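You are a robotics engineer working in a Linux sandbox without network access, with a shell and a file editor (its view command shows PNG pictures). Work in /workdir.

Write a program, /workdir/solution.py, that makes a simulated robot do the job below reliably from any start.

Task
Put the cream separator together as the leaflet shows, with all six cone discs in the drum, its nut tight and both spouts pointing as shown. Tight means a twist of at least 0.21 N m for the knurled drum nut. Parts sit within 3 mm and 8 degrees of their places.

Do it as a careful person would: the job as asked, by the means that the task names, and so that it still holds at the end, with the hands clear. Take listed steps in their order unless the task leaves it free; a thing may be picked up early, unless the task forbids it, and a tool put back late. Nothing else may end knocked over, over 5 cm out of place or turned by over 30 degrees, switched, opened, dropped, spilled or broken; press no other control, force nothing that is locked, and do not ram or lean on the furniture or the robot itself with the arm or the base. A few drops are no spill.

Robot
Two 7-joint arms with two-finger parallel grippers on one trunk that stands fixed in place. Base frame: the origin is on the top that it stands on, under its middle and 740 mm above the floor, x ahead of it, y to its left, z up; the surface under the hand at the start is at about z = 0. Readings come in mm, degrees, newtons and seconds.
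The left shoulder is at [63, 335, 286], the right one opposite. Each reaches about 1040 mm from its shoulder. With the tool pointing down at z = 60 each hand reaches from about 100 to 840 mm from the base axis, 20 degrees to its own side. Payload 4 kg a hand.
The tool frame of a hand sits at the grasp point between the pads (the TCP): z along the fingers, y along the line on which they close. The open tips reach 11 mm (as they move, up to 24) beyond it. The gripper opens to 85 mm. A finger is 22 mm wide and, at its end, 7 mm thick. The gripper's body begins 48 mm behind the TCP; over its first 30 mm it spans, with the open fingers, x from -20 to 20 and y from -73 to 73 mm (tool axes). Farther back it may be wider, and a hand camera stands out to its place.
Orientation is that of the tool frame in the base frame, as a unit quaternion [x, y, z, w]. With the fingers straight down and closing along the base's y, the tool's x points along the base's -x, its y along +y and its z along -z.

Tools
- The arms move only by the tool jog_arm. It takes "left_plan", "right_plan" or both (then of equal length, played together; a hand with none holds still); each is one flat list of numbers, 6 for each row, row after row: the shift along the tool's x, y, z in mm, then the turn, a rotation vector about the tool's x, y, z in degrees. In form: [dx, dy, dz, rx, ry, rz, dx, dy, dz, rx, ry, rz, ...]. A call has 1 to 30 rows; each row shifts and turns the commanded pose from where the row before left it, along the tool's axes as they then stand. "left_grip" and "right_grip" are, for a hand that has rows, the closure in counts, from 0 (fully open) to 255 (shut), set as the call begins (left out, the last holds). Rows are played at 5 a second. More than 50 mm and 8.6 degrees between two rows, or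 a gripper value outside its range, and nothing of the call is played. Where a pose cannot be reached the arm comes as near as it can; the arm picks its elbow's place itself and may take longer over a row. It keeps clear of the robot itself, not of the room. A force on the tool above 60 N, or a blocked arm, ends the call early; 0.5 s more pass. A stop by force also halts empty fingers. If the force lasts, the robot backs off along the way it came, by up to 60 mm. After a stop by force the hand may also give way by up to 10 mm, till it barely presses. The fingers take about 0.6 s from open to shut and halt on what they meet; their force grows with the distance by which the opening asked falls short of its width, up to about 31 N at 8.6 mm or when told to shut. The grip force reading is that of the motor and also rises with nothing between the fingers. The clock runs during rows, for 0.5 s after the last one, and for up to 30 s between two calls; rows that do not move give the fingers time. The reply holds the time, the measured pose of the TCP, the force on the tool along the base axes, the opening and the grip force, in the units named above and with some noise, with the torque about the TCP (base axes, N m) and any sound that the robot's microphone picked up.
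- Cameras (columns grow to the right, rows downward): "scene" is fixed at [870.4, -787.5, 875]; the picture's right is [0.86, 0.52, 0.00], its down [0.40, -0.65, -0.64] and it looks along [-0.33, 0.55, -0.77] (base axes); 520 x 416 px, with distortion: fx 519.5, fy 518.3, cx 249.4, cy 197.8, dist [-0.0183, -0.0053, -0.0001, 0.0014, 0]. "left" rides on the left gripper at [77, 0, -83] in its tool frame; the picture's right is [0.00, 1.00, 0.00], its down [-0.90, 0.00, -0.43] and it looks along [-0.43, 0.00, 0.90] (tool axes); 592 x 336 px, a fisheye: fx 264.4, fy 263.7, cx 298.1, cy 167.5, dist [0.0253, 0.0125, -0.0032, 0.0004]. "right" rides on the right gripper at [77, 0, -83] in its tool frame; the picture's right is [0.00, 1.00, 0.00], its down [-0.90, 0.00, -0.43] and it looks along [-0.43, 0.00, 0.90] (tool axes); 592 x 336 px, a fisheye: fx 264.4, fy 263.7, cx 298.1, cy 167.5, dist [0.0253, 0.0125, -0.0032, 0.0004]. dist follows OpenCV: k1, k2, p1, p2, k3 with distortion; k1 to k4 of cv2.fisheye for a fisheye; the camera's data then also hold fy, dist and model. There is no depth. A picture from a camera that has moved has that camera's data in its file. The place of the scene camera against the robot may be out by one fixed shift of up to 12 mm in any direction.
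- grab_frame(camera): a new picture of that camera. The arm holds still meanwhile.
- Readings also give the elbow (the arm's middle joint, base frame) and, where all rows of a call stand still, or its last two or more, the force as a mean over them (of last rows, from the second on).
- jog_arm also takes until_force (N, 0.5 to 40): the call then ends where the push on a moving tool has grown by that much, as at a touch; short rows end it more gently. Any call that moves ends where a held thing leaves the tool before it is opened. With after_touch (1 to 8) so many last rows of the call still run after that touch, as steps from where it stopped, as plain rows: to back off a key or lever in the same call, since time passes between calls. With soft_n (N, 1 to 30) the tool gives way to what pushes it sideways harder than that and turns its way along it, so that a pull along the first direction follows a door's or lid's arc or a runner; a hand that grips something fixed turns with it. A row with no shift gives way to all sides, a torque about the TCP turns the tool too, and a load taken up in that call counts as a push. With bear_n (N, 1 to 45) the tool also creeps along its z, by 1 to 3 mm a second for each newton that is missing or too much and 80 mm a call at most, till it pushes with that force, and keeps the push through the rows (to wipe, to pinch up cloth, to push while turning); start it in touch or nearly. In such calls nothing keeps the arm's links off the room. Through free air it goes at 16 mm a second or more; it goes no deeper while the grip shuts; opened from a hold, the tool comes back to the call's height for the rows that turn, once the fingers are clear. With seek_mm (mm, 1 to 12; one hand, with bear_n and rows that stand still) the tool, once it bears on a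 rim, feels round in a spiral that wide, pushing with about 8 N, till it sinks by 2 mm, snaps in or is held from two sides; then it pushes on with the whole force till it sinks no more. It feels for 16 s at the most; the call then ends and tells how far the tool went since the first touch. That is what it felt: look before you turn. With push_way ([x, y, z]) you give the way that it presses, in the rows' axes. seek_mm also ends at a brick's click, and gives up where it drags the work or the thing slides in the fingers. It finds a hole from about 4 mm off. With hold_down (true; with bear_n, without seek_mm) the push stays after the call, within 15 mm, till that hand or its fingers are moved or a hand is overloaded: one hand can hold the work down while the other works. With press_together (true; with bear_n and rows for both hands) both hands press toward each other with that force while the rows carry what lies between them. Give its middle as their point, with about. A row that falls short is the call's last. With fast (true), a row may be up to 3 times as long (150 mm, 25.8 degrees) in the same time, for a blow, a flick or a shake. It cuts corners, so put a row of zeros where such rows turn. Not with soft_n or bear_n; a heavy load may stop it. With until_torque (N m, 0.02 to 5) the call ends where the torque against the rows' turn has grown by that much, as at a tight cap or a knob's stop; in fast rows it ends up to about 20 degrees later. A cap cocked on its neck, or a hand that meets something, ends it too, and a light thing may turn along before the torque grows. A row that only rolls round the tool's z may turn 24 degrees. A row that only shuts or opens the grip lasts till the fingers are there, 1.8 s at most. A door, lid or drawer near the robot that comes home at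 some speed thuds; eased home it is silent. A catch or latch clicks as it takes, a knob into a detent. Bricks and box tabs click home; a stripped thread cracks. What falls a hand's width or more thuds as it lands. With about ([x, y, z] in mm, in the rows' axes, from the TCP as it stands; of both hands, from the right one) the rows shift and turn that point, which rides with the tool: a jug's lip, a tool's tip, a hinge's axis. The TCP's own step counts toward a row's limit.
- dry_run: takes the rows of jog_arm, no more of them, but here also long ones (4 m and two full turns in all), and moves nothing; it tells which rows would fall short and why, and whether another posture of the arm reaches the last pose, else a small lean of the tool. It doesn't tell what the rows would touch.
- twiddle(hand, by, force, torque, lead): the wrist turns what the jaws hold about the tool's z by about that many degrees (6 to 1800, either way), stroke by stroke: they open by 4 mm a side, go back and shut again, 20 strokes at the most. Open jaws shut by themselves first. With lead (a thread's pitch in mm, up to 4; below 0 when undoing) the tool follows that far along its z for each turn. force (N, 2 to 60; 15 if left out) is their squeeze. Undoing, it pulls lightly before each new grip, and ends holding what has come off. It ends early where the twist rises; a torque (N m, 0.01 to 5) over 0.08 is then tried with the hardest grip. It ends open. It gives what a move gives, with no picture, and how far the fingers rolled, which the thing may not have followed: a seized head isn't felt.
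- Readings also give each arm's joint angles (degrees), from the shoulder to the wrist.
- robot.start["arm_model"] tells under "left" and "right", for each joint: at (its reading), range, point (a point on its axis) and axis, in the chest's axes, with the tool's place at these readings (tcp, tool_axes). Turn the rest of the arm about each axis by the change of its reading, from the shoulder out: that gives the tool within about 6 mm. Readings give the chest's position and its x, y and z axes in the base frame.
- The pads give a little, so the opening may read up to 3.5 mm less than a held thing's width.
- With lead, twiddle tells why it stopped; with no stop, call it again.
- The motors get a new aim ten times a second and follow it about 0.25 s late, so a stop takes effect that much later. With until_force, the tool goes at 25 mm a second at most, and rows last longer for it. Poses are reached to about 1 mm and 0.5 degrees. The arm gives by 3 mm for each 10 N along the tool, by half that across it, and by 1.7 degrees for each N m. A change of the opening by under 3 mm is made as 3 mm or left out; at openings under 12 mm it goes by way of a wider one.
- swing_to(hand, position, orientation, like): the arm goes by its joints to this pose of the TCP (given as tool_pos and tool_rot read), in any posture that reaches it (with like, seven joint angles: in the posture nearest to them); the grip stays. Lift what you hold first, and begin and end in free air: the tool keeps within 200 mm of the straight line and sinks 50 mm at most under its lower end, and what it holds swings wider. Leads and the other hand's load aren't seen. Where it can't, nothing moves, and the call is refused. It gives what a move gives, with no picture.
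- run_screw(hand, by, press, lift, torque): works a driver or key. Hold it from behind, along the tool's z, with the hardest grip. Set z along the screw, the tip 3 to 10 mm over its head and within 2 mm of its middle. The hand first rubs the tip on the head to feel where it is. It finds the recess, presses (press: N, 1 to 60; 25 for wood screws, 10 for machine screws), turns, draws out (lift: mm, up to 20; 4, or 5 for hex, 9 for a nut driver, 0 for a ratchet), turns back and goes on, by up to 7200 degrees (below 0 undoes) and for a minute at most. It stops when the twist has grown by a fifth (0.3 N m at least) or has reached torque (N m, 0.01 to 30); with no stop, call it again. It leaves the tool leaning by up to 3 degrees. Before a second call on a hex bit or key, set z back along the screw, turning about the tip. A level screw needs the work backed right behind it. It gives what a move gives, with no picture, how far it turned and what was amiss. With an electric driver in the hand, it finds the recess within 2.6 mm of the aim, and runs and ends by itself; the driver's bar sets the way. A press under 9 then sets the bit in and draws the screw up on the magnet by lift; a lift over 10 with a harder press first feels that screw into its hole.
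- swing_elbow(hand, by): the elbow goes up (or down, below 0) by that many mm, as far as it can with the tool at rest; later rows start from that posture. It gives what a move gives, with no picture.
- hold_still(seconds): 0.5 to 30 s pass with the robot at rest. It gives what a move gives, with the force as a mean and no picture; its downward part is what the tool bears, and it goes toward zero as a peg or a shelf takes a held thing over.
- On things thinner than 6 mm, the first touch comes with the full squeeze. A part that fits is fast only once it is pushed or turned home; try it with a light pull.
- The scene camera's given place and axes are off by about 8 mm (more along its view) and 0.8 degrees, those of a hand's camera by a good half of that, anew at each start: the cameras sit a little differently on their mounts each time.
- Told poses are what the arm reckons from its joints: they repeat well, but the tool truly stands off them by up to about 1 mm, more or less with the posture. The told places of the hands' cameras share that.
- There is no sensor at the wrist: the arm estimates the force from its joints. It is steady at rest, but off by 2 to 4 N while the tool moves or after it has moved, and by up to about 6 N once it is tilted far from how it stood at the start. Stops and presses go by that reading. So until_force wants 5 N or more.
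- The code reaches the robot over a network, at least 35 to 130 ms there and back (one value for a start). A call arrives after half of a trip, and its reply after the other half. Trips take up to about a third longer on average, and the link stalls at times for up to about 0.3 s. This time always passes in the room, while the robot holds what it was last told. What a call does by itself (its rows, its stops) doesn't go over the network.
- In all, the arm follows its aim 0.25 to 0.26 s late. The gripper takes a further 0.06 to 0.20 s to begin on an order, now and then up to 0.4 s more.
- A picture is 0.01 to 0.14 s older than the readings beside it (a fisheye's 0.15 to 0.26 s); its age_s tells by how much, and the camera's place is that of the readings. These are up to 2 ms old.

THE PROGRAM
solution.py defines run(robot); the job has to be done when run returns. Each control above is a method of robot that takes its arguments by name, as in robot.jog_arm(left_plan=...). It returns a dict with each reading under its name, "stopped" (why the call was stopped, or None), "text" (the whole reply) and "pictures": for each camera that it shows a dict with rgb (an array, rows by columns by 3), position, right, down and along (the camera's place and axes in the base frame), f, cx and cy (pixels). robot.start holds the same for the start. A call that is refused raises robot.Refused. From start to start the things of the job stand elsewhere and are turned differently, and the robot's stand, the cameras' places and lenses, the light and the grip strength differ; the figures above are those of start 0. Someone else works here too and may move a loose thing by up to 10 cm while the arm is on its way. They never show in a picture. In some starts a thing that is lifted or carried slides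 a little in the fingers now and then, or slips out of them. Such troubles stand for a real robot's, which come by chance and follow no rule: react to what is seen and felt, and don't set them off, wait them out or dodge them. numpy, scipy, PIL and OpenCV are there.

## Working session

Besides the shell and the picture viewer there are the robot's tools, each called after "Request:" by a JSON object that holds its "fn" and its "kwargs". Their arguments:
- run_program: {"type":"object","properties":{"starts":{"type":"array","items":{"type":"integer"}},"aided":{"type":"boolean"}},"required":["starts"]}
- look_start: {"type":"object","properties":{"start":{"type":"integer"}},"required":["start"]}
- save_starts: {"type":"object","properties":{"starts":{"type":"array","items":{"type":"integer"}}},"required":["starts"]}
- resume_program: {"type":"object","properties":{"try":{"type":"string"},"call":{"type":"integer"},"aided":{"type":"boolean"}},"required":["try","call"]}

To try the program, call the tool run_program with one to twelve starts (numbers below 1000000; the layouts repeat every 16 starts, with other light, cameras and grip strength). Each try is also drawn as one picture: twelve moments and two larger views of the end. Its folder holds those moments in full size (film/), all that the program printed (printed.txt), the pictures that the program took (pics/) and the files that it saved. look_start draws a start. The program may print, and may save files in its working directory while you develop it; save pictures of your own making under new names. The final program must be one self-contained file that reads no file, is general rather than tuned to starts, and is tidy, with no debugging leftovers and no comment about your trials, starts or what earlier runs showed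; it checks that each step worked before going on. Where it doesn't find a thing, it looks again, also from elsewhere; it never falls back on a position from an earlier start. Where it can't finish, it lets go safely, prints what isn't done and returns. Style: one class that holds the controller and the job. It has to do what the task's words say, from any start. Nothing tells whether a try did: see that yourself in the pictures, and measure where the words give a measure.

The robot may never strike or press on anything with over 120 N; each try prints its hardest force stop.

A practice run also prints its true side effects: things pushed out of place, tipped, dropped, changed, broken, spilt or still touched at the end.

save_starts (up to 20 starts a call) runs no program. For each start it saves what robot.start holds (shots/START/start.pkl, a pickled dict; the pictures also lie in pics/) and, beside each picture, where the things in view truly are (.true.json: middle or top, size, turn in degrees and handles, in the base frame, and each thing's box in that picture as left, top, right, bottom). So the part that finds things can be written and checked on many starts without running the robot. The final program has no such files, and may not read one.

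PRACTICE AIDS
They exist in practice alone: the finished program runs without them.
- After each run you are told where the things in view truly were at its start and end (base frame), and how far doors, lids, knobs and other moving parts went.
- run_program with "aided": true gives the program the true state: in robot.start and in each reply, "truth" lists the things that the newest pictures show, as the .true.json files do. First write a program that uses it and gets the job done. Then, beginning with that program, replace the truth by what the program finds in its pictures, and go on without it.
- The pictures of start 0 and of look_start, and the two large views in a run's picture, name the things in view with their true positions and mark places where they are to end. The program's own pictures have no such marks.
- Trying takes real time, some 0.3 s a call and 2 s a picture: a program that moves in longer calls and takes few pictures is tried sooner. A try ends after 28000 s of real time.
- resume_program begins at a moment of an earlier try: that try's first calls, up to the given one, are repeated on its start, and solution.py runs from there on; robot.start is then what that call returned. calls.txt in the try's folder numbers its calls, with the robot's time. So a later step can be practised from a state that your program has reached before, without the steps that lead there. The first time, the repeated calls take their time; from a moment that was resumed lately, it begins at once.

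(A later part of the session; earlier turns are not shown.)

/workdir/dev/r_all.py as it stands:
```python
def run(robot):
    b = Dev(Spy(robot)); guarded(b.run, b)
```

```bash
cd /workdir/dev; ls -la; wc -l p*.py x_debug.py r_all.py
```

```text
total 468
drwxr-xr-x 3 agent agent  4096 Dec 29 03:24 .
drwxr-xr-x 8 agent agent  4096 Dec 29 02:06 ..
-rw-r--r-- 1 agent agent  4448 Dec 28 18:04 base.py
-rwxr-xr-x 1 agent agent   192 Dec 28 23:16 build.sh
-rw-r--r-- 1 agent agent  2147 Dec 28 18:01 cam.py
-rw-r--r-- 1 agent agent   679 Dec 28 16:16 e1.py
-rw-r--r-- 1 agent agent  1197 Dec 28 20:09 e10.py
-rw-r--r-- 1 agent agent  1094 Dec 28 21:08 e11.py
-rw-r--r-- 1 agent agent  1608 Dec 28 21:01 e12.py
-rw-r--r-- 1 agent agent   354 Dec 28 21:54 e13.py
-rw-r--r-- 1 agent agent  2045 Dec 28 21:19 e14.py
-rw-r--r-- 1 agent agent  2862 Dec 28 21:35 e15.py
-rw-r--r-- 1 agent agent   682 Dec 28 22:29 e16.py
-rw-r--r-- 1 agent agent   677 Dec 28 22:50 e17.py
-rw-r--r-- 1 agent agent   526 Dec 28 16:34 e2.py
-rw-r--r-- 1 agent agent  2407 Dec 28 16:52 e3.py
-rw-r--r-- 1 agent agent  2226 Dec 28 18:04 e4.py
-rw-r--r-- 1 agent agent  1914 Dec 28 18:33 e5.py
-rw-r--r-- 1 agent agent  1051 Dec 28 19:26 e6.py
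-rw-r--r-- 1 agent agent  1244 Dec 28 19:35 e7.py
-rw-r--r-- 1 agent agent   534 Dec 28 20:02 e8.py
-rw-r--r-- 1 agent agent  1396 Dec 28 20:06 e9.py
-rw-r--r-- 1 agent agent  3212 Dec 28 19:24 fitgeo.py
-rw-r--r-- 1 agent agent  1189 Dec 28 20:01 g_crank.py
-rw-r--r-- 1 agent agent  1814 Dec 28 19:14 g_drum.py
-rw-r--r-- 1 agent agent  2274 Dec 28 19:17 g_left.py
-rw-r--r-- 1 agent agent  1045 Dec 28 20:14 g_plinth.py
-rw-r--r-- 1 agent agent  1629 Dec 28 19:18 g_rest.py
-rw-r--r-- 1 agent agent  1797 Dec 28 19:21 g_stand.py
-rw-r--r-- 1 agent agent  1520 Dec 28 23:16 lab.py
-rwxr-xr-x 1 agent agent   278 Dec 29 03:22 lg.sh
-rw-r--r-- 1 agent agent  2914 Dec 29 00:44 mock.py
-rw-r--r-- 1 agent agent   540 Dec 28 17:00 mont.py
-rw-r--r-- 1 agent agent   256 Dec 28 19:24 mount4_l.npy
-rw-r--r-- 1 agent agent   256 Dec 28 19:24 mount4_r.npy
-rw-r--r-- 1 agent agent 12462 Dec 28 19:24 mounts.pkl
-rw-r--r-- 1 agent agent  3593 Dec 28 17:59 offcal.py
drwxr-xr-x 3 agent agent  4096 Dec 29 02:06 old
-rw-r--r-- 1 agent agent   401 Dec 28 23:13 ov.py
-rw-r--r-- 1 agent agent  9134 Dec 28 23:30 p1_geom.py
-rw-r--r-- 1 agent agent  4518 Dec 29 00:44 p2_shapes.py
-rw-r--r-- 1 agent agent  8348 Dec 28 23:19 p3_vision.py
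-rw-r--r-- 1 agent agent 12126 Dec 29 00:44 p3b_search.py
-rw-r--r-- 1 agent agent  3993 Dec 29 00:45 p4_arm.py
-rw-r--r-- 1 agent agent 36864 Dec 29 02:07 p5_job.py
-rw-r--r-- 1 agent agent   468 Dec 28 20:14 pc.py
-rw-r--r-- 1 agent agent  1502 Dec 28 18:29 prof.py
-rw-r--r-- 1 agent agent   673 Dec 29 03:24 pt.py
-rw-r--r-- 1 agent agent  2282 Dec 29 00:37 pv.py
-rw-r--r-- 1 agent agent    59 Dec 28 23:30 r_all.py
-rw-r--r-- 1 agent agent   127 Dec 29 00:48 r_res.py
-rwxr-xr-x 1 agent agent   176 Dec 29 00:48 res.sh
-rw-r--r-- 1 agent agent   542 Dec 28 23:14 sv.py
-rw-r--r-- 1 agent agent   592 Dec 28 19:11 t1.py
-rw-r--r-- 1 agent agent   947 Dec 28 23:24 t10.py
-rw-r--r-- 1 agent agent   773 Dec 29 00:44 t11.py
-rw-r--r-- 1 agent agent  1288 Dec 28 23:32 t12.py
-rw-r--r-- 1 agent agent   929 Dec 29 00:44 t13.py
-rw-r--r-- 1 agent agent   737 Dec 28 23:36 t14.py
-rw-r--r-- 1 agent agent   845 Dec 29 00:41 t15.py
-rw-r--r-- 1 agent agent  1186 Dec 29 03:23 t16.py
-rw-r--r-- 1 agent agent   858 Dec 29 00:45 t17.py
-rw-r--r-- 1 agent agent   646 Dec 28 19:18 t2.py
-rw-r--r-- 1 agent agent  1082 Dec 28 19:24 t3.py
-rw-r--r-- 1 agent agent  1058 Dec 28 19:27 t4.py
-rw-r--r-- 1 agent agent  1257 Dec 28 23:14 t5.py
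-rw-r--r-- 1 agent agent   283 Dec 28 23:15 t6.py
-rw-r--r-- 1 agent agent   635 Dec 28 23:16 t7.py
-rw-r--r-- 1 agent agent  3009 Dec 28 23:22 t8.py
-rw-r--r-- 1 agent agent   745 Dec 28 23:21 t9.py
-rw-r--r-- 1 agent agent  5406 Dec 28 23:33 world0.pkl
-rw-r--r-- 1 agent agent  5406 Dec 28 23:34 world1.pkl
-rw-r--r-- 1 agent agent  5406 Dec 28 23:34 world11.pkl
-rw-r--r-- 1 agent agent  5406 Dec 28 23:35 world12.pkl
-rw-r--r-- 1 agent agent  5406 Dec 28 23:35 world15.pkl
-rw-r--r-- 1 agent agent  5406 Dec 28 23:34 world2.pkl
-rw-r--r-- 1 agent agent  5406 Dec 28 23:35 world3.pkl
-rw-r--r-- 1 agent agent  5406 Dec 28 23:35 world4.pkl
-rw-r--r-- 1 agent agent  5406 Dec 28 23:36 world5.pkl
-rw-r--r-- 1 agent agent  5406 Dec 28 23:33 world6.pkl
-rw-r--r-- 1 agent agent  5406 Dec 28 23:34 world7.pkl
-rw-r--r-- 1 agent agent  5406 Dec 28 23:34 world9.pkl
-rw-r--r-- 1 agent agent   846 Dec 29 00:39 wv.py
-rw-r--r-- 1 agent agent  3130 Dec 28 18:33 x_base.py
-rw-r--r-- 1 agent agent  5655 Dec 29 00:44 x_debug.py
  225 p1_geom.py
   78 p2_shapes.py
  177 p3_vision.py
  255 p3b_search.py
   93 p4_arm.py
  733 p5_job.py
    8 pc.py
   35 prof.py
   15 pt.py
   33 pv.py
   76 x_debug.py
    2 r_all.py
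 1730 total
```

```bash
cd /workdir/dev; cat p5_job.py | head -520
```

```text
# ---------------------------------------------------------------------------------- the job

def grip_of(width, tips, leans=(0,), wall=0, slant=0, spacing=15, to_seat=True, awkward=0):
    """A way to grip a part: the width between the fingers, and the height of their tips on it.

    leans: by how much the hand may lean. wall, slant: the radius and slope of a pinched wall.
    spacing: the angle between grasps. to_seat: whether the fingers have room at the seat.
    """
    return SimpleNamespace(**locals())


def step_of(kind, seat, entry, *grips, yaw=None, drop=0, proud=0):
    """One step of the leaflet.

    seat: the part's height on the stand. entry: how far above that it meets what guides it.
    yaw: its turn against the stand, if that matters. drop: how far above its seat it is let go.
    proud: how far above its seat it stays till it is screwed down.
    """
    return SimpleNamespace(kind=kind, seat=shift(0, 0, seat) @ turn(Z * (yaw or 0)), entry=entry,
                           grips=grips, round=yaw is None, drop=drop, proud=proud, way=-Z)


LEANS = (0, 8, -8, 16, -16, 24, -24)
LEAFLET = [
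    SimpleNamespace(kind='crank', seat=shift(50, 0, 74.4) @ turn(Y * 90), entry=32,
                    grips=[grip_of(7.9, 21, (28, 22, 34))], round=False, drop=0, proud=0, way=-X),
    step_of('drum bottom', 111.7, 12, grip_of(16, 57, LEANS)),
    step_of('sealing ring', 127.7, 68, grip_of(56, -8, spacing=30), drop=9.5),
    *(step_of('cone disc', 132 + 4.55 * k, 63 - 4.55 * k, grip_of(48, -3), drop=max(5 - 4 * k, 1.5))
      for k in range(6)),
    step_of('drum hood', 131.7, 63, grip_of(58.2, 10, LEANS[:5])),
    step_of('drum nut', 181, 14, grip_of(28.2, 2, (0, 11, -11, 22, -22, 33, -33), spacing=5), proud=8.1),
    step_of('skim milk spout', 99.6, 95, grip_of(79.4, 62.5),
            grip_of(8.9, 50, LEANS, wall=39.2, to_seat=False), yaw=230),
    step_of('cream spout', 161.6, 33, grip_of(8.9, 29, LEANS[:5], wall=39.2),
            grip_of(79.4, 36.5, awkward=8), yaw=310),
    step_of('float chamber', 197.6, 6, grip_of(8.9, 24, LEANS, wall=39.2), grip_of(79.4, 36.5, awkward=8)),
    step_of('float', 209.3, 31, grip_of(11.4, 15, LEANS)),
    step_of('milk tank', 233.6, 6, grip_of(5.5, 60, LEANS[:5], wall=69.4, slant=6.3)),
    step_of('tap', 245.3, 18, grip_of(21.6, 77, LEANS)),
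]
LOOSE_PARTS = ('skim milk spout', 'cream spout', 'milk tank', 'float chamber', 'crank', 'float',
               'drum hood', 'drum bottom', 'drum nut')
TOURS = [[*(('left', 610, y, 0) for y in (80, 250, 420)),
          *(('right', 610, y, 0) for y in (-600, -430, -260, -90))],
         [('right', 500, -200, -90), ('right', 500, -330, 90), ('right', 500, -520, 90),
          ('left', 500, 150, 90), ('left', 500, 330, -90)]]
PARKED = {hand: shift(470, SIDE[hand] * 450, 300) @ pointing_down(0) for hand in HANDS}
PARKED_JOINTS = {hand: [-16 * SIDE[hand], 22, 0, 80, 0, 78, -16 * SIDE[hand]] for hand in HANDS}
SURE, CLEAR = 0.46, 0.6
NUT_PITCH, NUT_STROKE, NUT_TORQUE = 1.5, 260, 0.3
NO_WAY = -100


def grasps(step):
    """The ways to hold a part: the grip, the tool's pose in the part's frame, and how awkward it is."""
    for grip in step.grips:
        behind = shift(0, 0, -tip_reach(grip.width))
        for lean in grip.leans:
            if step.kind == 'crank':
                lying = shift(0, 0, 20.9) @ turn(Z * 180) @ turn(X * 90)
                corner = shift(-23.5, 0, -5) @ pointing_down(0) @ turn(-Y * lean) @ shift(-11, 0, 0)
                yield grip, lying @ corner @ behind, abs(lean - grip.leans[0])
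                continue
            aside = np.sign(lean) * min(abs(lean) / 3, 4)
            tips = grip.tips + (11 - abs(aside)) * np.sin(np.radians(abs(lean)))
            for side, spin in itertools.product((-1, 1) if grip.wall else (0,), range(-165, 195, grip.spacing)):
                pipe_hidden, pipe_in_the_way = abs(spin) > 105, side and abs(spin + 90 * side) < 40
                if step.round or not (pipe_hidden or pipe_in_the_way):
                    place = turn(Z * spin) @ shift(0, side * grip.wall, tips) @ turn(-X * side * grip.slant)
                    grasp = place @ pointing_down(0) @ turn(Y * lean) @ shift(aside, 0, 0) @ behind
                    yield grip, grasp, abs(lean) + grip.awkward


def misfit(shape, pose, seat):
    """How far a part is from its seat, in mm; a turn by 1.6 degrees counts as one."""
    skin = skin_of(shape)
    middle = (skin.min(0) + skin.max(0)) / 2
    return max(np.linalg.norm(apply(pose, middle) - apply(seat, middle)),
               np.linalg.norm(rotation_vector(inverse(seat) @ pose)) / 1.6)


class Assembler:
    """Drives both arms and puts the separator together."""

    def __init__(self, robot):
        self.robot, self.state = robot, robot.start
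        self.mount = dict.fromkeys(HANDS, MOUNT)
        self.hand = 'left'
        self.stand = None
        self.things = []
        self.fitted = []
        self.load = None
        self.released = None
        self.last_seen = {}

    # ------------------------------------------------------------------ what is known

    def tool(self, hand=None):
        hand = hand or self.hand
        pose = shift(self.state[f'{hand}_tool_pos'])
        pose[:3, :3] = Rotation.from_quat(self.state[f'{hand}_tool_rot']).as_matrix()
        return pose

    def opening(self):
        return self.state[f'{self.hand}_opening']

    def holds(self, grip):
        return max(grip.width - 5, 1.2) < self.opening() < grip.width + 2.5

    def known(self, kind):
        return next((thing for thing in self.things if thing.kind == kind), None)

    def remember(self, kind, pose):
        self.things.append(SimpleNamespace(kind=kind, pose=pose))

    def forget(self, thing):
        self.things = [other for other in self.things if other is not thing]
        self.last_seen[thing.kind] = thing.pose[:3, 3]

    def machine(self):
        """The stand and the parts that are on it, as bodies."""
        if self.stand is None:
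            return []
        return [(SHAPES['stand'], self.stand),
                *((SHAPES[step.kind], self.stand @ step.seat) for step in self.fitted)]

    def bodies(self, but=None, without=()):
        return self.machine() + [(SHAPES[thing.kind], thing.pose) for thing in self.things
                                 if thing is not but and thing.kind not in without]

    def ground(self):
        """The height map of the flat tops that a part can stand on."""
        tops = [(SHAPES[thing.kind], thing.pose) for thing in self.things if thing.kind in BOARDS]
        tops += [(shape[:1], pose) for shape, pose in self.machine()[:1]]
        return cv2.morphologyEx(height_map(tops, 0), cv2.MORPH_CLOSE, np.ones((3, 3)))

    # ------------------------------------------------------------------ moving

    def play(self, rows, opening=None, **options):
        """Plays the rows; tells whether they ran to their end."""
        if opening is not None:
            options[f'{self.hand}_grip'] = int(np.clip(round((85.3 - opening) / 0.3345), 0, 255))
        for first in range(0, len(rows), 30):
            options[f'{self.hand}_plan'] = np.ravel(rows[first:first + 30]).tolist()
            self.state = self.robot.jog_arm(**options)
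            if self.state['stopped'] or any(words in self.state['text'] for words in FELL_SHORT):
                return False
        return True

    def move(self, *goals, step=45, rest=0, **options):
        poses = [self.tool()]
        for goal in goals:
            poses += straight_way(self.hand, poses[-1], goal, step)
        return self.play(rows_along(poses) + [np.zeros(6)] * rest, **options)

    def settle(self, goal):
        for _ in range(2):
            change = inverse(self.tool()) @ goal
            if np.linalg.norm(change[:3, 3]) < 0.7 and np.linalg.norm(rotation_vector(change)) < 0.6:
                break
            self.move(goal, step=20, rest=1)

    def push(self, goal, way, force):
        """Goes toward the goal till something resists; tells how far it stays short."""
        self.move(goal, step=5, until_force=force)
        return (goal - self.tool())[:3, 3] @ way

    def bear_down(self, force, rows, **options):
        return self.play(rows, bear_n=force, push_way=(-Z @ self.tool()[:3, :3]).tolist(), **options)

    def set_fingers(self, opening):
        self.play([np.zeros(6)], opening)

    def travel(self, goal, opening=None):
        """Takes the tool and its load to the goal, over everything on the way."""
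        points = hand_points(self.opening())
        if opening is not None:
            points = np.vstack([points, hand_points(opening)])
        if self.load:
            points = np.vstack([points, apply(self.load.held, skin_of(SHAPES[self.load.kind])[::5])])
        start = self.tool()
        heights = height_map(self.bodies(), 16)
        way = [start, *straight_way(self.hand, start, goal, 44)]
        needed = np.array([pose[2, 3] + 22 - headroom(heights, pose, points) for pose in way])
        needed = np.maximum(needed, np.maximum(np.r_[needed[1:], 0], np.r_[0, needed[:-1]]))
        needed = np.maximum(needed, [pose[2, 3] for pose in way])
        levels = np.minimum(np.maximum.accumulate(needed), np.maximum.accumulate(needed[::-1])[::-1])
        way = [within_reach(self.hand, raised(pose, level - pose[2, 3]), 12) for pose, level in zip(way, levels)]
        way = way[int(levels[0] < start[2, 3] + 1):] + [goal] * int(np.abs(way[-1] - goal).max() > 0.01)
        if not self.move(*way, step=49, rest=1, opening=opening):
            raise RuntimeError(f'the {self.hand} arm was stopped on its way')

    def park(self):
        if SIDE[self.hand] * self.tool()[1, 3] < 400 or self.tool()[2, 3] < 280:
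            self.travel(PARKED[self.hand])

    def unfold(self):
        """Swings the arm to its parking place, into the elbow-up posture that all plans assume."""
        pose = PARKED[self.hand]
        self.state = self.robot.swing_to(
            hand=self.hand, position=pose[:3, 3].tolist(), like=PARKED_JOINTS[self.hand],
            orientation=Rotation.from_matrix(pose[:3, :3]).as_quat().tolist())

    def use(self, hand):
        """Makes this the working hand, in a good posture and with the other one out of its way."""
        if hand != self.hand:
            self.park()
            self.hand = hand
        sagging = elbow_for(hand, self.tool())[0][2] - self.state[f'{hand}_elbow'][2]
        if sagging > 25 or self.state[f'{hand}_joint angles'][5] < 0:
            self.park()
            self.unfold()

    # ------------------------------------------------------------------ seeing

    def look(self):
        picture = self.robot.grab_frame(camera=self.hand)['pictures'][self.hand]
        tool = told_pose(picture) @ inverse(MOUNT)
        tool[:3, 3] = self.tool()[:3, 3]
        view = make_view(picture, tool @ self.mount[self.hand], tool, self.opening())
        view.hand = self.hand
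        return view

    def view_from(self, hand, tool):
        """A view from about this pose: higher or nearer where the things or the reach ask for it."""
        self.use(hand)
        heights, points = height_map(self.bodies(), 20), hand_points(85)
        for _ in range(30):
            tool = raised(tool, max(25 - headroom(heights, tool, points), 0))
            if slack(hand, tool) > 0:
                self.travel(tool, 85.3)
                break
            tool = within_reach(hand, tool, 12)
        return self.look()

    def tour(self, stations):
        return [self.view_from(hand, shift(x, y, 300) @ pointing_down(yaw)) for hand, x, y, yaw in stations]

    def sightings(self, views, kind):
        """Where the views may show a thing, with the scores, the likeliest first."""
        free = np.ones(MAP_SIZE, bool)
        if kind not in FIXTURES:
            taken = height_map(self.bodies(without=['leaflet']), 6)
            free = cv2.morphologyEx(taken, cv2.MORPH_CLOSE, np.ones((9, 9))) <= 12
            free &= height_map([(SHAPES['leaflet'], self.known('leaflet').pose)], 14) == 0
        free[:60] = False
        ground, others, fits = self.ground(), self.bodies(without=BOARDS), []
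        for guess in candidates(layers_of(views, others), SHAPES[kind], attitudes(kind), free):
            guesses = [guess] if kind in FIXTURES else other_attitudes(views, kind, guess, others)
            fits.append(best_fit(views, kind, guesses, ground, others))
            if fits[-1][1] > CLEAR:
                break
        return sorted(fits, key=lambda fit: -fit[1])

    def look_closer(self, kind, guess, thing=None):
        """Fits a thing to two views from low over the place where it seems to be."""
        place = guess[:3, 3] * (1, 1, 0) + 150 * Z
        hand = max(HANDS, key=lambda hand: min(slack(hand, shift(place) @ pointing_down(0)), 10)
                   + SIDE[hand] * (place[1] - self.stand[1, 3]) / 100)
        views = [self.view_from(hand, shift(place) @ pointing_down(outward(hand, place) + turned))
                 for turned in (-45, 45)]
        others = self.bodies(thing, BOARDS)
        guesses = [guess, *other_attitudes(views, kind, guess, others)]
        return best_fit(views, kind, guesses, self.ground(), others)

    def spot(self, views, kind):
        """The pose of a thing if the views show it; doubtful sightings get a closer look."""
        for pose, score in self.sightings(views, kind):
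            if 0.3 < score < 0.55 and kind not in FIXTURES:
                pose, score = self.look_closer(kind, pose)
            if score > SURE:
                return pose
        return None

    def search(self, kind):
        """Looks for a thing: first about where it was last, then all over, then from elsewhere."""
        tours = TOURS
        if kind in self.last_seen:
            y = self.last_seen[kind][1]
            tours = [sorted(TOURS[0], key=lambda station: abs(station[2] - y))[:2], *TOURS]
        for stations in tours:
            pose = self.spot(self.tour(stations), kind)
            if pose is not None:
                return pose
        raise LookupError(f'the {kind} is nowhere to be seen')

    def calibrate_camera(self):
        """Views the stand at three turns of the wrist, which tells how the camera is mounted."""
        middle = outward(self.hand, self.stand[:3, 3])
        place = self.stand[:3, 3] - 25 * heading(middle) + 195 * Z
        views = []
        for turned in (-120, 0, 120):
            self.travel(shift(place) @ pointing_down(middle + turned))
            views.append(self.look())
        guess = nudged(views, SHAPES['stand'], self.stand, (), grid((10, 1), (10, 1), (0, 1)))
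        self.mount[self.hand], self.stand, score = calibrate(views, guess, self.mount[self.hand])
        return score

    def survey(self):
        """Finds the stand, calibrates both hand cameras on it, then finds all the rest."""
        self.stand, self.things = None, []
        for self.hand in HANDS:
            self.unfold()
        views = self.tour(TOURS[0])
        for hand in HANDS:
            self.mount[hand] = mount_from_pads([view for view in views if view.hand == hand])
        for view in views:
            view.pose = view.tool @ self.mount[view.hand]
        self.stand = self.spot(views, 'stand')
        if self.stand is None:
            self.stand = self.search('stand')
        for hand in HANDS:
            self.use(hand)
            self.calibrate_camera()
        for view in views:
            view.pose = view.tool @ self.mount[view.hand]
        for kind in FIXTURES[1:] + LOOSE_PARTS:
            pose = self.spot(views, kind)
            if pose is None:
                pose = self.search(kind)
            for name, offset in ON_RACK if kind == 'full rack' else [(kind, np.eye(4))]:
                self.remember(name, pose @ offset)

    def locate(self, thing):
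        """Measures a part from close by; tells how far it is from where it was thought to be."""
        views, shape, others = [self.look()], SHAPES[thing.kind], self.bodies(thing, BOARDS)
        turns = np.outer(range(-12, 13, 3) if thing.kind == 'crank' else [0], Z)
        guess = nudged(views, shape, thing.pose, others, grid((12, 1), (12, 1), (0, 1)), turns)
        before = thing.pose
        self.accept(thing, *best_fit(views, thing.kind, [guess], self.ground(), others))
        if 'spout' in thing.kind:
            self.accept(thing, *aimed(views, thing.kind, thing.pose, others))
        return gap(shape, before, thing.pose)

    def accept(self, thing, pose, score):
        if score < SURE:
            self.forget(thing)
            raise RuntimeError(f'the {thing.kind} is no longer where it was')
        thing.pose = pose

    def sight_machine(self, view, others):
        """Measures the stand, which is loose, and tells how well it shows."""
        whole = merged((shape, inverse(self.stand) @ pose) for shape, pose in self.machine())
        spread = (1, 1, 0.3, 0.02, 0.02, 0.5)
        fit = refine([view], whole, self.stand, spread, others, (3, 2))
        for extents, good in (([16], 0.42), ([110, 16], 0.33)):
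            if fit[1] < good:
                guess = self.stand
                for extent in extents:
                    offsets = grid((extent, 1 + extent // 100), (extent, 1 + extent // 100), (0, 1))
                    guess = nudged([view], whole, guess, others, offsets, np.outer(range(-9, 10, 3), Z))
                fit = best_of(fit, refine([view], whole, guess, (2, 2, *spread[2:5], 4), others, (3, 2, 2)))
        if fit[1] < 0.3:
            raise RuntimeError('the stand is not where it was')
        self.stand = fit[0]
        return fit[1]

    def sight_load(self, view):
        """Measures how the part sits between the fingers, and tells how well it shows."""
        kind, others = self.load.kind, self.bodies(without=BOARDS)
        pads = view.tool @ shift(0, 0, tip_reach(self.load.grip.width) - 5)
        shape, before, spread = SHAPES[kind], view.tool @ self.load.held, (2, 1, 1, 1, 3, 1)
        pose, score = refine([view], shape, before, spread, others, (4, 2, 2), pads)
        if score < 0.45:
            guess = nudged([view], shape, before, others, grid((14, 1), (0, 1), (14, 1)) @ pads[:3, :3].T,
                           np.outer(range(-24, 25, 4), pads[:3, 1]))
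            pose, score = best_of((pose, score), refine([view], shape, guess, spread, others, (3, 2, 2), pads))
        if score < 0.28:
            raise RuntimeError(f'the {kind} does not show between the fingers')
        if 'spout' in kind:
            turned, shown = aimed([view], kind, pose, others)
            pose = turned if shown > SURE else pose
        self.load.held = inverse(view.tool) @ pose
        return score

    def sight_seated(self, step, height=0):
        """Measures a part that was let go at its seat; where it doesn't show, looks from elsewhere."""
        shape, spread = SHAPES[step.kind], (1, 1, 2, 2, 2, 4)
        for turned in (None, -50, 50):
            if turned is None and np.linalg.norm((self.tool() - self.stand)[:2, 3]) < 150:
                view = self.look()
            else:
                yaw = outward(self.hand, self.stand[:3, 3]) + (turned or 0)
                view = self.view_from(self.hand, shift(self.stand[:3, 3]) @ pointing_down(yaw))
            self.sight_machine(view, [(shape, raised(self.stand @ step.seat, height))])
            seat, others = raised(self.stand @ step.seat, height), self.machine()
            pose, score = refine([view], shape, seat, spread, others, (4, 3, 2), seat)
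            if score < 0.48:
                guess = nudged([view], shape, raised(seat, 3), others, grid((3, 1), (3, 1), (10, 1)),
                               grid((8, 2), (8, 2), (0, 1)))
                pose, score = best_of((pose, score), refine([view], shape, guess, spread, others, (3, 2, 2), guess))
            if 'spout' in step.kind and score > 0.4:
                pose, score = aimed([view], step.kind, pose, others)
            if score > 0.4:
                return pose
        self.released = None
        self.last_seen[step.kind] = self.stand[:3, 3]
        raise RuntimeError(f'the {step.kind} does not show in its place')

    # ------------------------------------------------------------------ picking up

    def way_in(self, step):
        return self.stand[:3, :3] @ step.way

    def seat_for(self, step, held, yaw, before=0):
        """The tool's pose that puts a part held like this on its seat, or so far before it."""
        tool = self.stand @ step.seat @ inverse(held)
        if step.round:
            tool = turn(Z * (yaw - bearing(tool[:3, 0])), self.stand[:3, 3]) @ tool
        return shift(-self.way_in(step) * before) @ tool

    def yaw_at_stand(self, hand, step, grip, held, heights):
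        """The wrist's yaw that suits a part held like this best at the stand, and its merit."""
        middle, points, options = outward(hand, self.stand[:3, 3]), hand_points(grip.width), []
        top = max(apply(pose, skin_of(shape))[:, 2].max() for shape, pose in self.machine()[-2:])
        over = max(step.entry, (top - step.seat[2, 3]) * -step.way[2]) + 22
        for turned in range(-135, 136, 15) if step.round else [0]:
            poses = [self.seat_for(step, held, middle + turned, before) for before in (0, over)]
            spare = min(min(slack(hand, pose), headroom(heights, pose, points), 10) for pose in poses)
            options.append((spare - abs(turned) / 60 if spare >= 0 and grip.to_seat else NO_WAY,
                            middle + turned))
        return max(options)

    def plan(self, step, thing):
        """The hand, the grasp and the fingers' opening that suit a part best."""
        posts = [(SHAPES[other.kind], other.pose) for other in self.things if other.kind in POSTS
                 and np.linalg.norm((other.pose - thing.pose)[:2, 3]) > 10]
        around = self.bodies(thing, POSTS) + posts
        maps = [height_map(around, margin) for margin in (2, 6, 12)]
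        beside_stand = height_map(around[len(self.machine()):], 6)
        up = own_up(thing.pose)
        top = (apply(thing.pose, skin_of(SHAPES[thing.kind])) @ up).max()
        best, at_stand = None, {}
        for hand, play, (grip, grasp, awkward) in itertools.product(HANDS, (18, 9), grasps(step)):
            tool, wide = thing.pose @ grasp, min(grip.width + play, 85.3)
            if slack(hand, tool) < 0:
                continue
            points = np.vstack([hand_points(wide), hand_points(grip.width)])
            above = shift(up * max(top + 22 - (apply(tool, points) @ up).min(), 32)) @ tool
            ease = min(min(slack(hand, pose), headroom(maps[0], np.eye(4), arm_points(hand, pose)) / 2)
                       for pose in (tool, above))
            room = sum(min(headroom(heights, tool, points), headroom(heights, above, points)) > 0.5
                       for heights in maps)
            if ease < 0 or not room:
                continue
            held = inverse(grasp)
            key = (hand, *(held[:, 2:] if step.round else held).round(2).ravel())
            if key not in at_stand:
                at_stand[key] = self.yaw_at_stand(hand, step, grip, held, beside_stand)[0]
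            twist = abs(wrap(bearing(tool[:3, 0]) - outward(hand, tool[:3, 3])))
            merit = (at_stand[key] + min(ease, 10) + 8 * room + play / 2 - 0.7 * awkward
                     - twist / 40 + 0.5 * (hand == self.hand))
            if merit > (best.merit if best else -np.inf):
                best = SimpleNamespace(merit=merit, hand=hand, grip=grip, grasp=grasp, wide=wide,
                                       above=inverse(thing.pose) @ above)
        return best

    def approach(self, step):
        """Brings a hand over the part and measures it; gives the part and the plan for it."""
        if not self.known(step.kind):
            self.remember(step.kind, self.search(step.kind))
        thing = self.known(step.kind)
        for _ in range(3):
            plan = self.plan(step, thing)
            if plan is None:
                self.accept(thing, *self.look_closer(thing.kind, thing.pose, thing))
                continue
            self.use(plan.hand)
            self.travel(thing.pose @ plan.above, plan.wide)
            if self.locate(thing) < 5:
                return thing, plan
        raise RuntimeError(f'no hand can take the {step.kind} as it lies')

    def pick(self, step):
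        thing, plan = self.approach(step)
        tool, above = thing.pose @ plan.grasp, thing.pose @ plan.above
        self.move(above, step=20)
        if self.push(tool, -own_up(thing.pose), 10) > 4:
            self.move(above, step=20)
            raise RuntimeError(f'the fingers met something over the {step.kind}')
        self.settle(tool)
        if step.kind == 'sealing ring':
            self.pinch_lightly(55.6)
        else:
            self.set_fingers(0)
        if not self.holds(plan.grip):
            self.set_fingers(plan.wide)
            self.move(above, step=20)
            raise RuntimeError(f'the fingers did not close on the {step.kind}')
        self.forget(thing)
        self.load = SimpleNamespace(kind=step.kind, grip=plan.grip, source=thing.pose, corrections=0,
                                    held=inverse(self.tool()) @ thing.pose)
        if step.kind == 'sealing ring':
            self.lift_ring(step)
        if not self.move(raised(self.tool(), 32), step=16) or not self.holds(plan.grip):
            raise RuntimeError(f'the {step.kind} did not come up')

    def pinch_lightly(self, opening):
        """Closes on soft rubber again and again, till the motor only just feels it."""
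        for _ in range(14):
            forces = []
            for _ in range(3):
                self.set_fingers(opening)
                forces.append(self.state[f'{self.hand}_finger_force'])
            if 0.25 < np.mean(forces) < 0.8:
                return
            opening += 0.33 * np.sign(np.mean(forces) - 0.5)
            self.set_fingers(opening + 5)

    def lift_ring(self, step):
        """Lifts the ring a little; if it has slid down the pads, it is put back for a new grip."""
        low, shape = self.tool(), SHAPES[step.kind]
        self.move(raised(low, 16))
        view, others = self.look(), self.bodies(without=BOARDS)
        wanted = view.tool @ self.load.held
        guess = nudged([view], shape, raised(wanted, -8), others, grid((3, 1), (3, 1), (9, 1)))
        pose, score = refine([view], shape, guess, (2, 2, 2, 2, 2, 0.1), others, (3, 2, 2))
        sunk = (wanted - pose)[2, 3]
```

```bash
cd /workdir/dev; sed -n 520,740p p5_job.py
```

```text
        sunk = (wanted - pose)[2, 3]
        if score > 0.35 and sunk < 3.5 and tilt_of(pose) < 8:
            return
        self.move(raised(low, np.clip(sunk + 4, 0, 16)), step=8, rest=1)
        self.remember(step.kind, self.load.source)
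        self.let_go()
        self.move(raised(low, 35))
        raise RuntimeError('the sealing ring slid in the fingers')

    # ------------------------------------------------------------------ putting on

    def line_up(self, step):
        """Brings the load just before its guide; gives the tool's pose with the load seated."""
        beside_stand = height_map(self.bodies()[len(self.machine()):], 4)
        merit, yaw = self.yaw_at_stand(self.hand, step, self.load.grip, self.load.held, beside_stand)
        if merit == NO_WAY:
            self.set_down(step)
            raise RuntimeError(f'the {step.kind} needs another grip')

        def ready():
            return self.seat_for(step, self.load.held, yaw, step.entry + 7)

        if np.abs(ready() - self.tool()).max() > 6:
            self.travel(shift(-self.way_in(step) * 8) @ ready())
        for _ in range(4):
            before, view = ready(), self.look()
            self.sight_load(view)
            self.sight_machine(view, [(SHAPES[step.kind], view.tool @ self.load.held)])
            self.settle(ready())
            if gap([KNUCKLE], before, ready()) < 2.5:
                break
        return self.seat_for(step, self.load.held, yaw)

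    def put_on(self, step):
        """Lines the load up and slides it home, again if it catches; then lets go of it."""
        way = self.way_in(step)
        for _ in range(6):
            seated = self.line_up(step)
            goal = shift(-way * (step.drop or -1.5)) @ seated
            short = self.push(goal, way, 5 if step.kind == 'crank' else 7)
            if not self.holds(self.load.grip):
                raise RuntimeError(f'the {step.kind} left the fingers')
            if step.kind == 'drum bottom' and 7 < short < 14:
                short = self.find_socket(goal)
            if short < step.proud + 5:
                self.released = SimpleNamespace(load=self.load, hand=self.hand, tool=self.tool())
                self.let_go()
                self.move(self.drawn_back(step, self.tool()), step=25, rest=1)
                return
            self.move(shift(-way * (step.entry + 7)) @ seated, step=10, rest=1)
        raise RuntimeError(f'the {step.kind} does not go home')

    def drawn_back(self, step, tool):
        """The tool's pose with the open fingers clear of a part that they have put on."""
        return tool @ shift(0, 0, -45) if step.kind == 'crank' else raised(tool, 45)

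    def find_socket(self, goal):
        """Turns the drum bottom on the spindle till its square socket drops over it."""
        axis, start = self.stand[:3, 3], self.tool()
        sense = max((1, -1), key=lambda s: slack(self.hand, turn(Z * s * 90, axis) @ start))
        for _ in range(10):
            tool = self.tool()
            self.bear_down(5, rows_along([turn(Z * sense * 2 * k, axis) @ tool for k in range(6)]))
            if (self.tool() - goal)[2, 3] < 8:
                break
        return self.push(raised(self.tool(), (goal - self.tool())[2, 3]), -Z, 7)

    def tighten(self, step):
        """Takes the nut squarely, runs it down in long strokes and tightens it to the torque."""
        grip, square, _ = next(grasps(step))

        def hold(hand, before):
            yaw = outward(hand, self.stand[:3, 3]) + NUT_STROKE / 2
            return self.seat_for(step, inverse(square), yaw, before)

        self.use(max(HANDS, key=lambda hand: min(slack(hand, hold(hand, 45)), 5) + (hand == self.hand)))
        self.travel(hold(self.hand, 45), grip.width + 12)
        height = min((self.sight_seated(step, step.proud) - step.seat)[2, 3], step.proud)
        self.move(hold(self.hand, 45), hold(self.hand, height), step=15, rest=1, opening=grip.width + 12)
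        self.settle(hold(self.hand, height))
        for _ in range(int(height / NUT_PITCH * 360 / NUT_STROKE)):
            self.set_fingers(0)
            turning = self.bear_down(4, rolls(NUT_STROKE), until_torque=0.5)
            self.set_fingers(grip.width + 12)
            if not turning:
                break
            self.play(rolls(-NUT_STROKE))
        self.play(rolls(wrap(bearing(self.tool()[:3, 0]) - outward(self.hand, self.stand[:3, 3])) - 40))
        for _ in range(5):
            self.state = self.robot.twiddle(hand=self.hand, by=540, lead=NUT_PITCH, torque=NUT_TORQUE)
            if 'rose to the torque' in (self.state['stopped'] or ''):
                self.move(raised(self.tool(), 45), rest=1)
                return
        raise RuntimeError('the drum nut does not come tight')

    def correct(self, step, pose):
        """Presses a part down that lies askew, or takes it off again by the same grip."""
        load, tool, way = self.released.load, self.released.tool, self.way_in(step)
        point, opening = Z * load.grip.tips, min(load.grip.width + 12, 85.3)
        tool = shift(apply(pose, point) - apply(tool @ load.held, point)) @ tool
        load.corrections += 1
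        self.use(self.released.hand)
        if gap([KNUCKLE], self.tool(), self.drawn_back(step, tool)) > 30:
            self.travel(self.drawn_back(step, tool))
        self.move(self.drawn_back(step, tool), opening=load.grip.width - 8 if step.drop else opening)
        self.push(tool, tool[:3, 2], 7)
        if not step.drop:
            self.set_fingers(0)
        if step.drop or not self.holds(load.grip):
            self.set_fingers(opening)
            self.move(self.drawn_back(step, self.tool()), step=25, rest=1)
            return
        load.held = inverse(self.tool()) @ pose
        self.load, self.released = load, None
        self.move(shift(-way * (step.entry + 7)) @ self.tool(), step=10, rest=1)

    def clear_places(self, kind):
        """Poses in which a part can stand on the bare table, the nearest to the stand first."""
        rest = attitudes(kind)[0][0]
        skin, heights = apply(rest, skin_of(SHAPES[kind])[::5]), height_map(self.bodies(), 14)
        places = grid((200, 25), (525, 25), (0, 1)) + (500, -100, 0)
        for place in sorted(places, key=lambda p: np.linalg.norm(p - self.stand[:3, 3] + 60 * X)):
            poses = [shift(place) @ turn(Z * yaw) for yaw in range(0, 360, 20)]
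            poses = [pose @ rest for pose in poses if not heights[cells_of(apply(pose, skin))].any()]
            if poses:
                yield poses

    def set_down(self, step, for_good=False):
        """Stands the load on a clear patch of the table from which it can be put on, and lets go."""
        held, heights = self.load.held, height_map(self.bodies(), 8)
        points = hand_points(min(self.load.grip.width + 12, 85.3))

        def ease(pose):
            tool = pose @ inverse(held)
            twist = abs(wrap(bearing(tool[:3, 0]) - outward(self.hand, tool[:3, 3])))
            room = min(headroom(heights, tool, points) + 1, headroom(heights, np.eye(4), arm_points(self.hand, tool)))
            return min(slack(self.hand, tool), slack(self.hand, raised(tool, 60)), 100 * room, 10) - twist / 60

        for poses in self.clear_places(step.kind):
            pose = max(poses, key=ease)
            if ease(pose) < 0:
                continue
            plan = self.plan(step, SimpleNamespace(kind=step.kind, pose=pose))
            if for_good or plan and plan.merit > 0:
                self.travel(raised(pose @ inverse(held), 20))
                self.push(raised(pose @ inverse(held), -6), -Z, 6)
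                self.let_go()
                self.remember(step.kind, pose)
                self.move(raised(self.tool(), 45))
                return
        raise LookupError(f'there is no room to put the {step.kind} down')

    def let_go(self):
        self.set_fingers(min(self.load.grip.width + 12, 85.3))
        self.load = None

    # ------------------------------------------------------------------ the steps

    def fit(self, step):
        """Does one step of the leaflet, or what is left of it, and checks it."""
        if not self.released:
            if not self.load:
                self.pick(step)
            self.put_on(step)
        if step.proud:
            self.tighten(step)
        pose = self.sight_seated(step)
        if misfit(SHAPES[step.kind], pose, self.stand @ step.seat) > 2.5 + self.released.load.corrections / 3:
            if not step.proud:
                self.correct(step, pose)
            raise RuntimeError(f'the {step.kind} was not quite in its place')
        self.released = None
        self.fitted.append(step)

    def recover(self):
        """After a mishap: notes a lost load and frees the fingers."""
        if self.load and not self.holds(self.load.grip):
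            self.last_seen[self.load.kind] = self.tool()[:3, 3]
            self.let_go()
        self.use(self.hand)

    def persist(self, action, tries):
        """Does something, and begins it anew after each mishap."""
        for attempt in range(tries):
            try:
                if attempt:
                    self.recover()
                return action()
            except (RuntimeError, self.robot.Refused) as trouble:
                print(f'Trying again: {trouble}.')
        raise LookupError('this step failed too often')

    def withdraw(self):
        """Puts down what is still held, and takes both hands away from the machine."""
        if self.load:
            self.set_down(LEAFLET[len(self.fitted)], for_good=True)
        self.park()

    def assemble(self):
        for step in LEAFLET[len(self.fitted):]:
            self.persist(functools.partial(self.fit, step), 14 if step.kind == 'sealing ring' else 9)

    def run(self):
        try:
            self.persist(self.survey, 3)
            self.assemble()
        except LookupError as trouble:
            print(f'Giving up: {trouble}.')
        try:
            self.persist(self.withdraw, 3)
        except LookupError as trouble:
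            print(f'The hands are not clear: {trouble}.')
        undone = [step.kind for step in LEAFLET[len(self.fitted):]]
        print(f'Not fitted: {", ".join(undone)}.' if undone else 'The separator is put together.')
```

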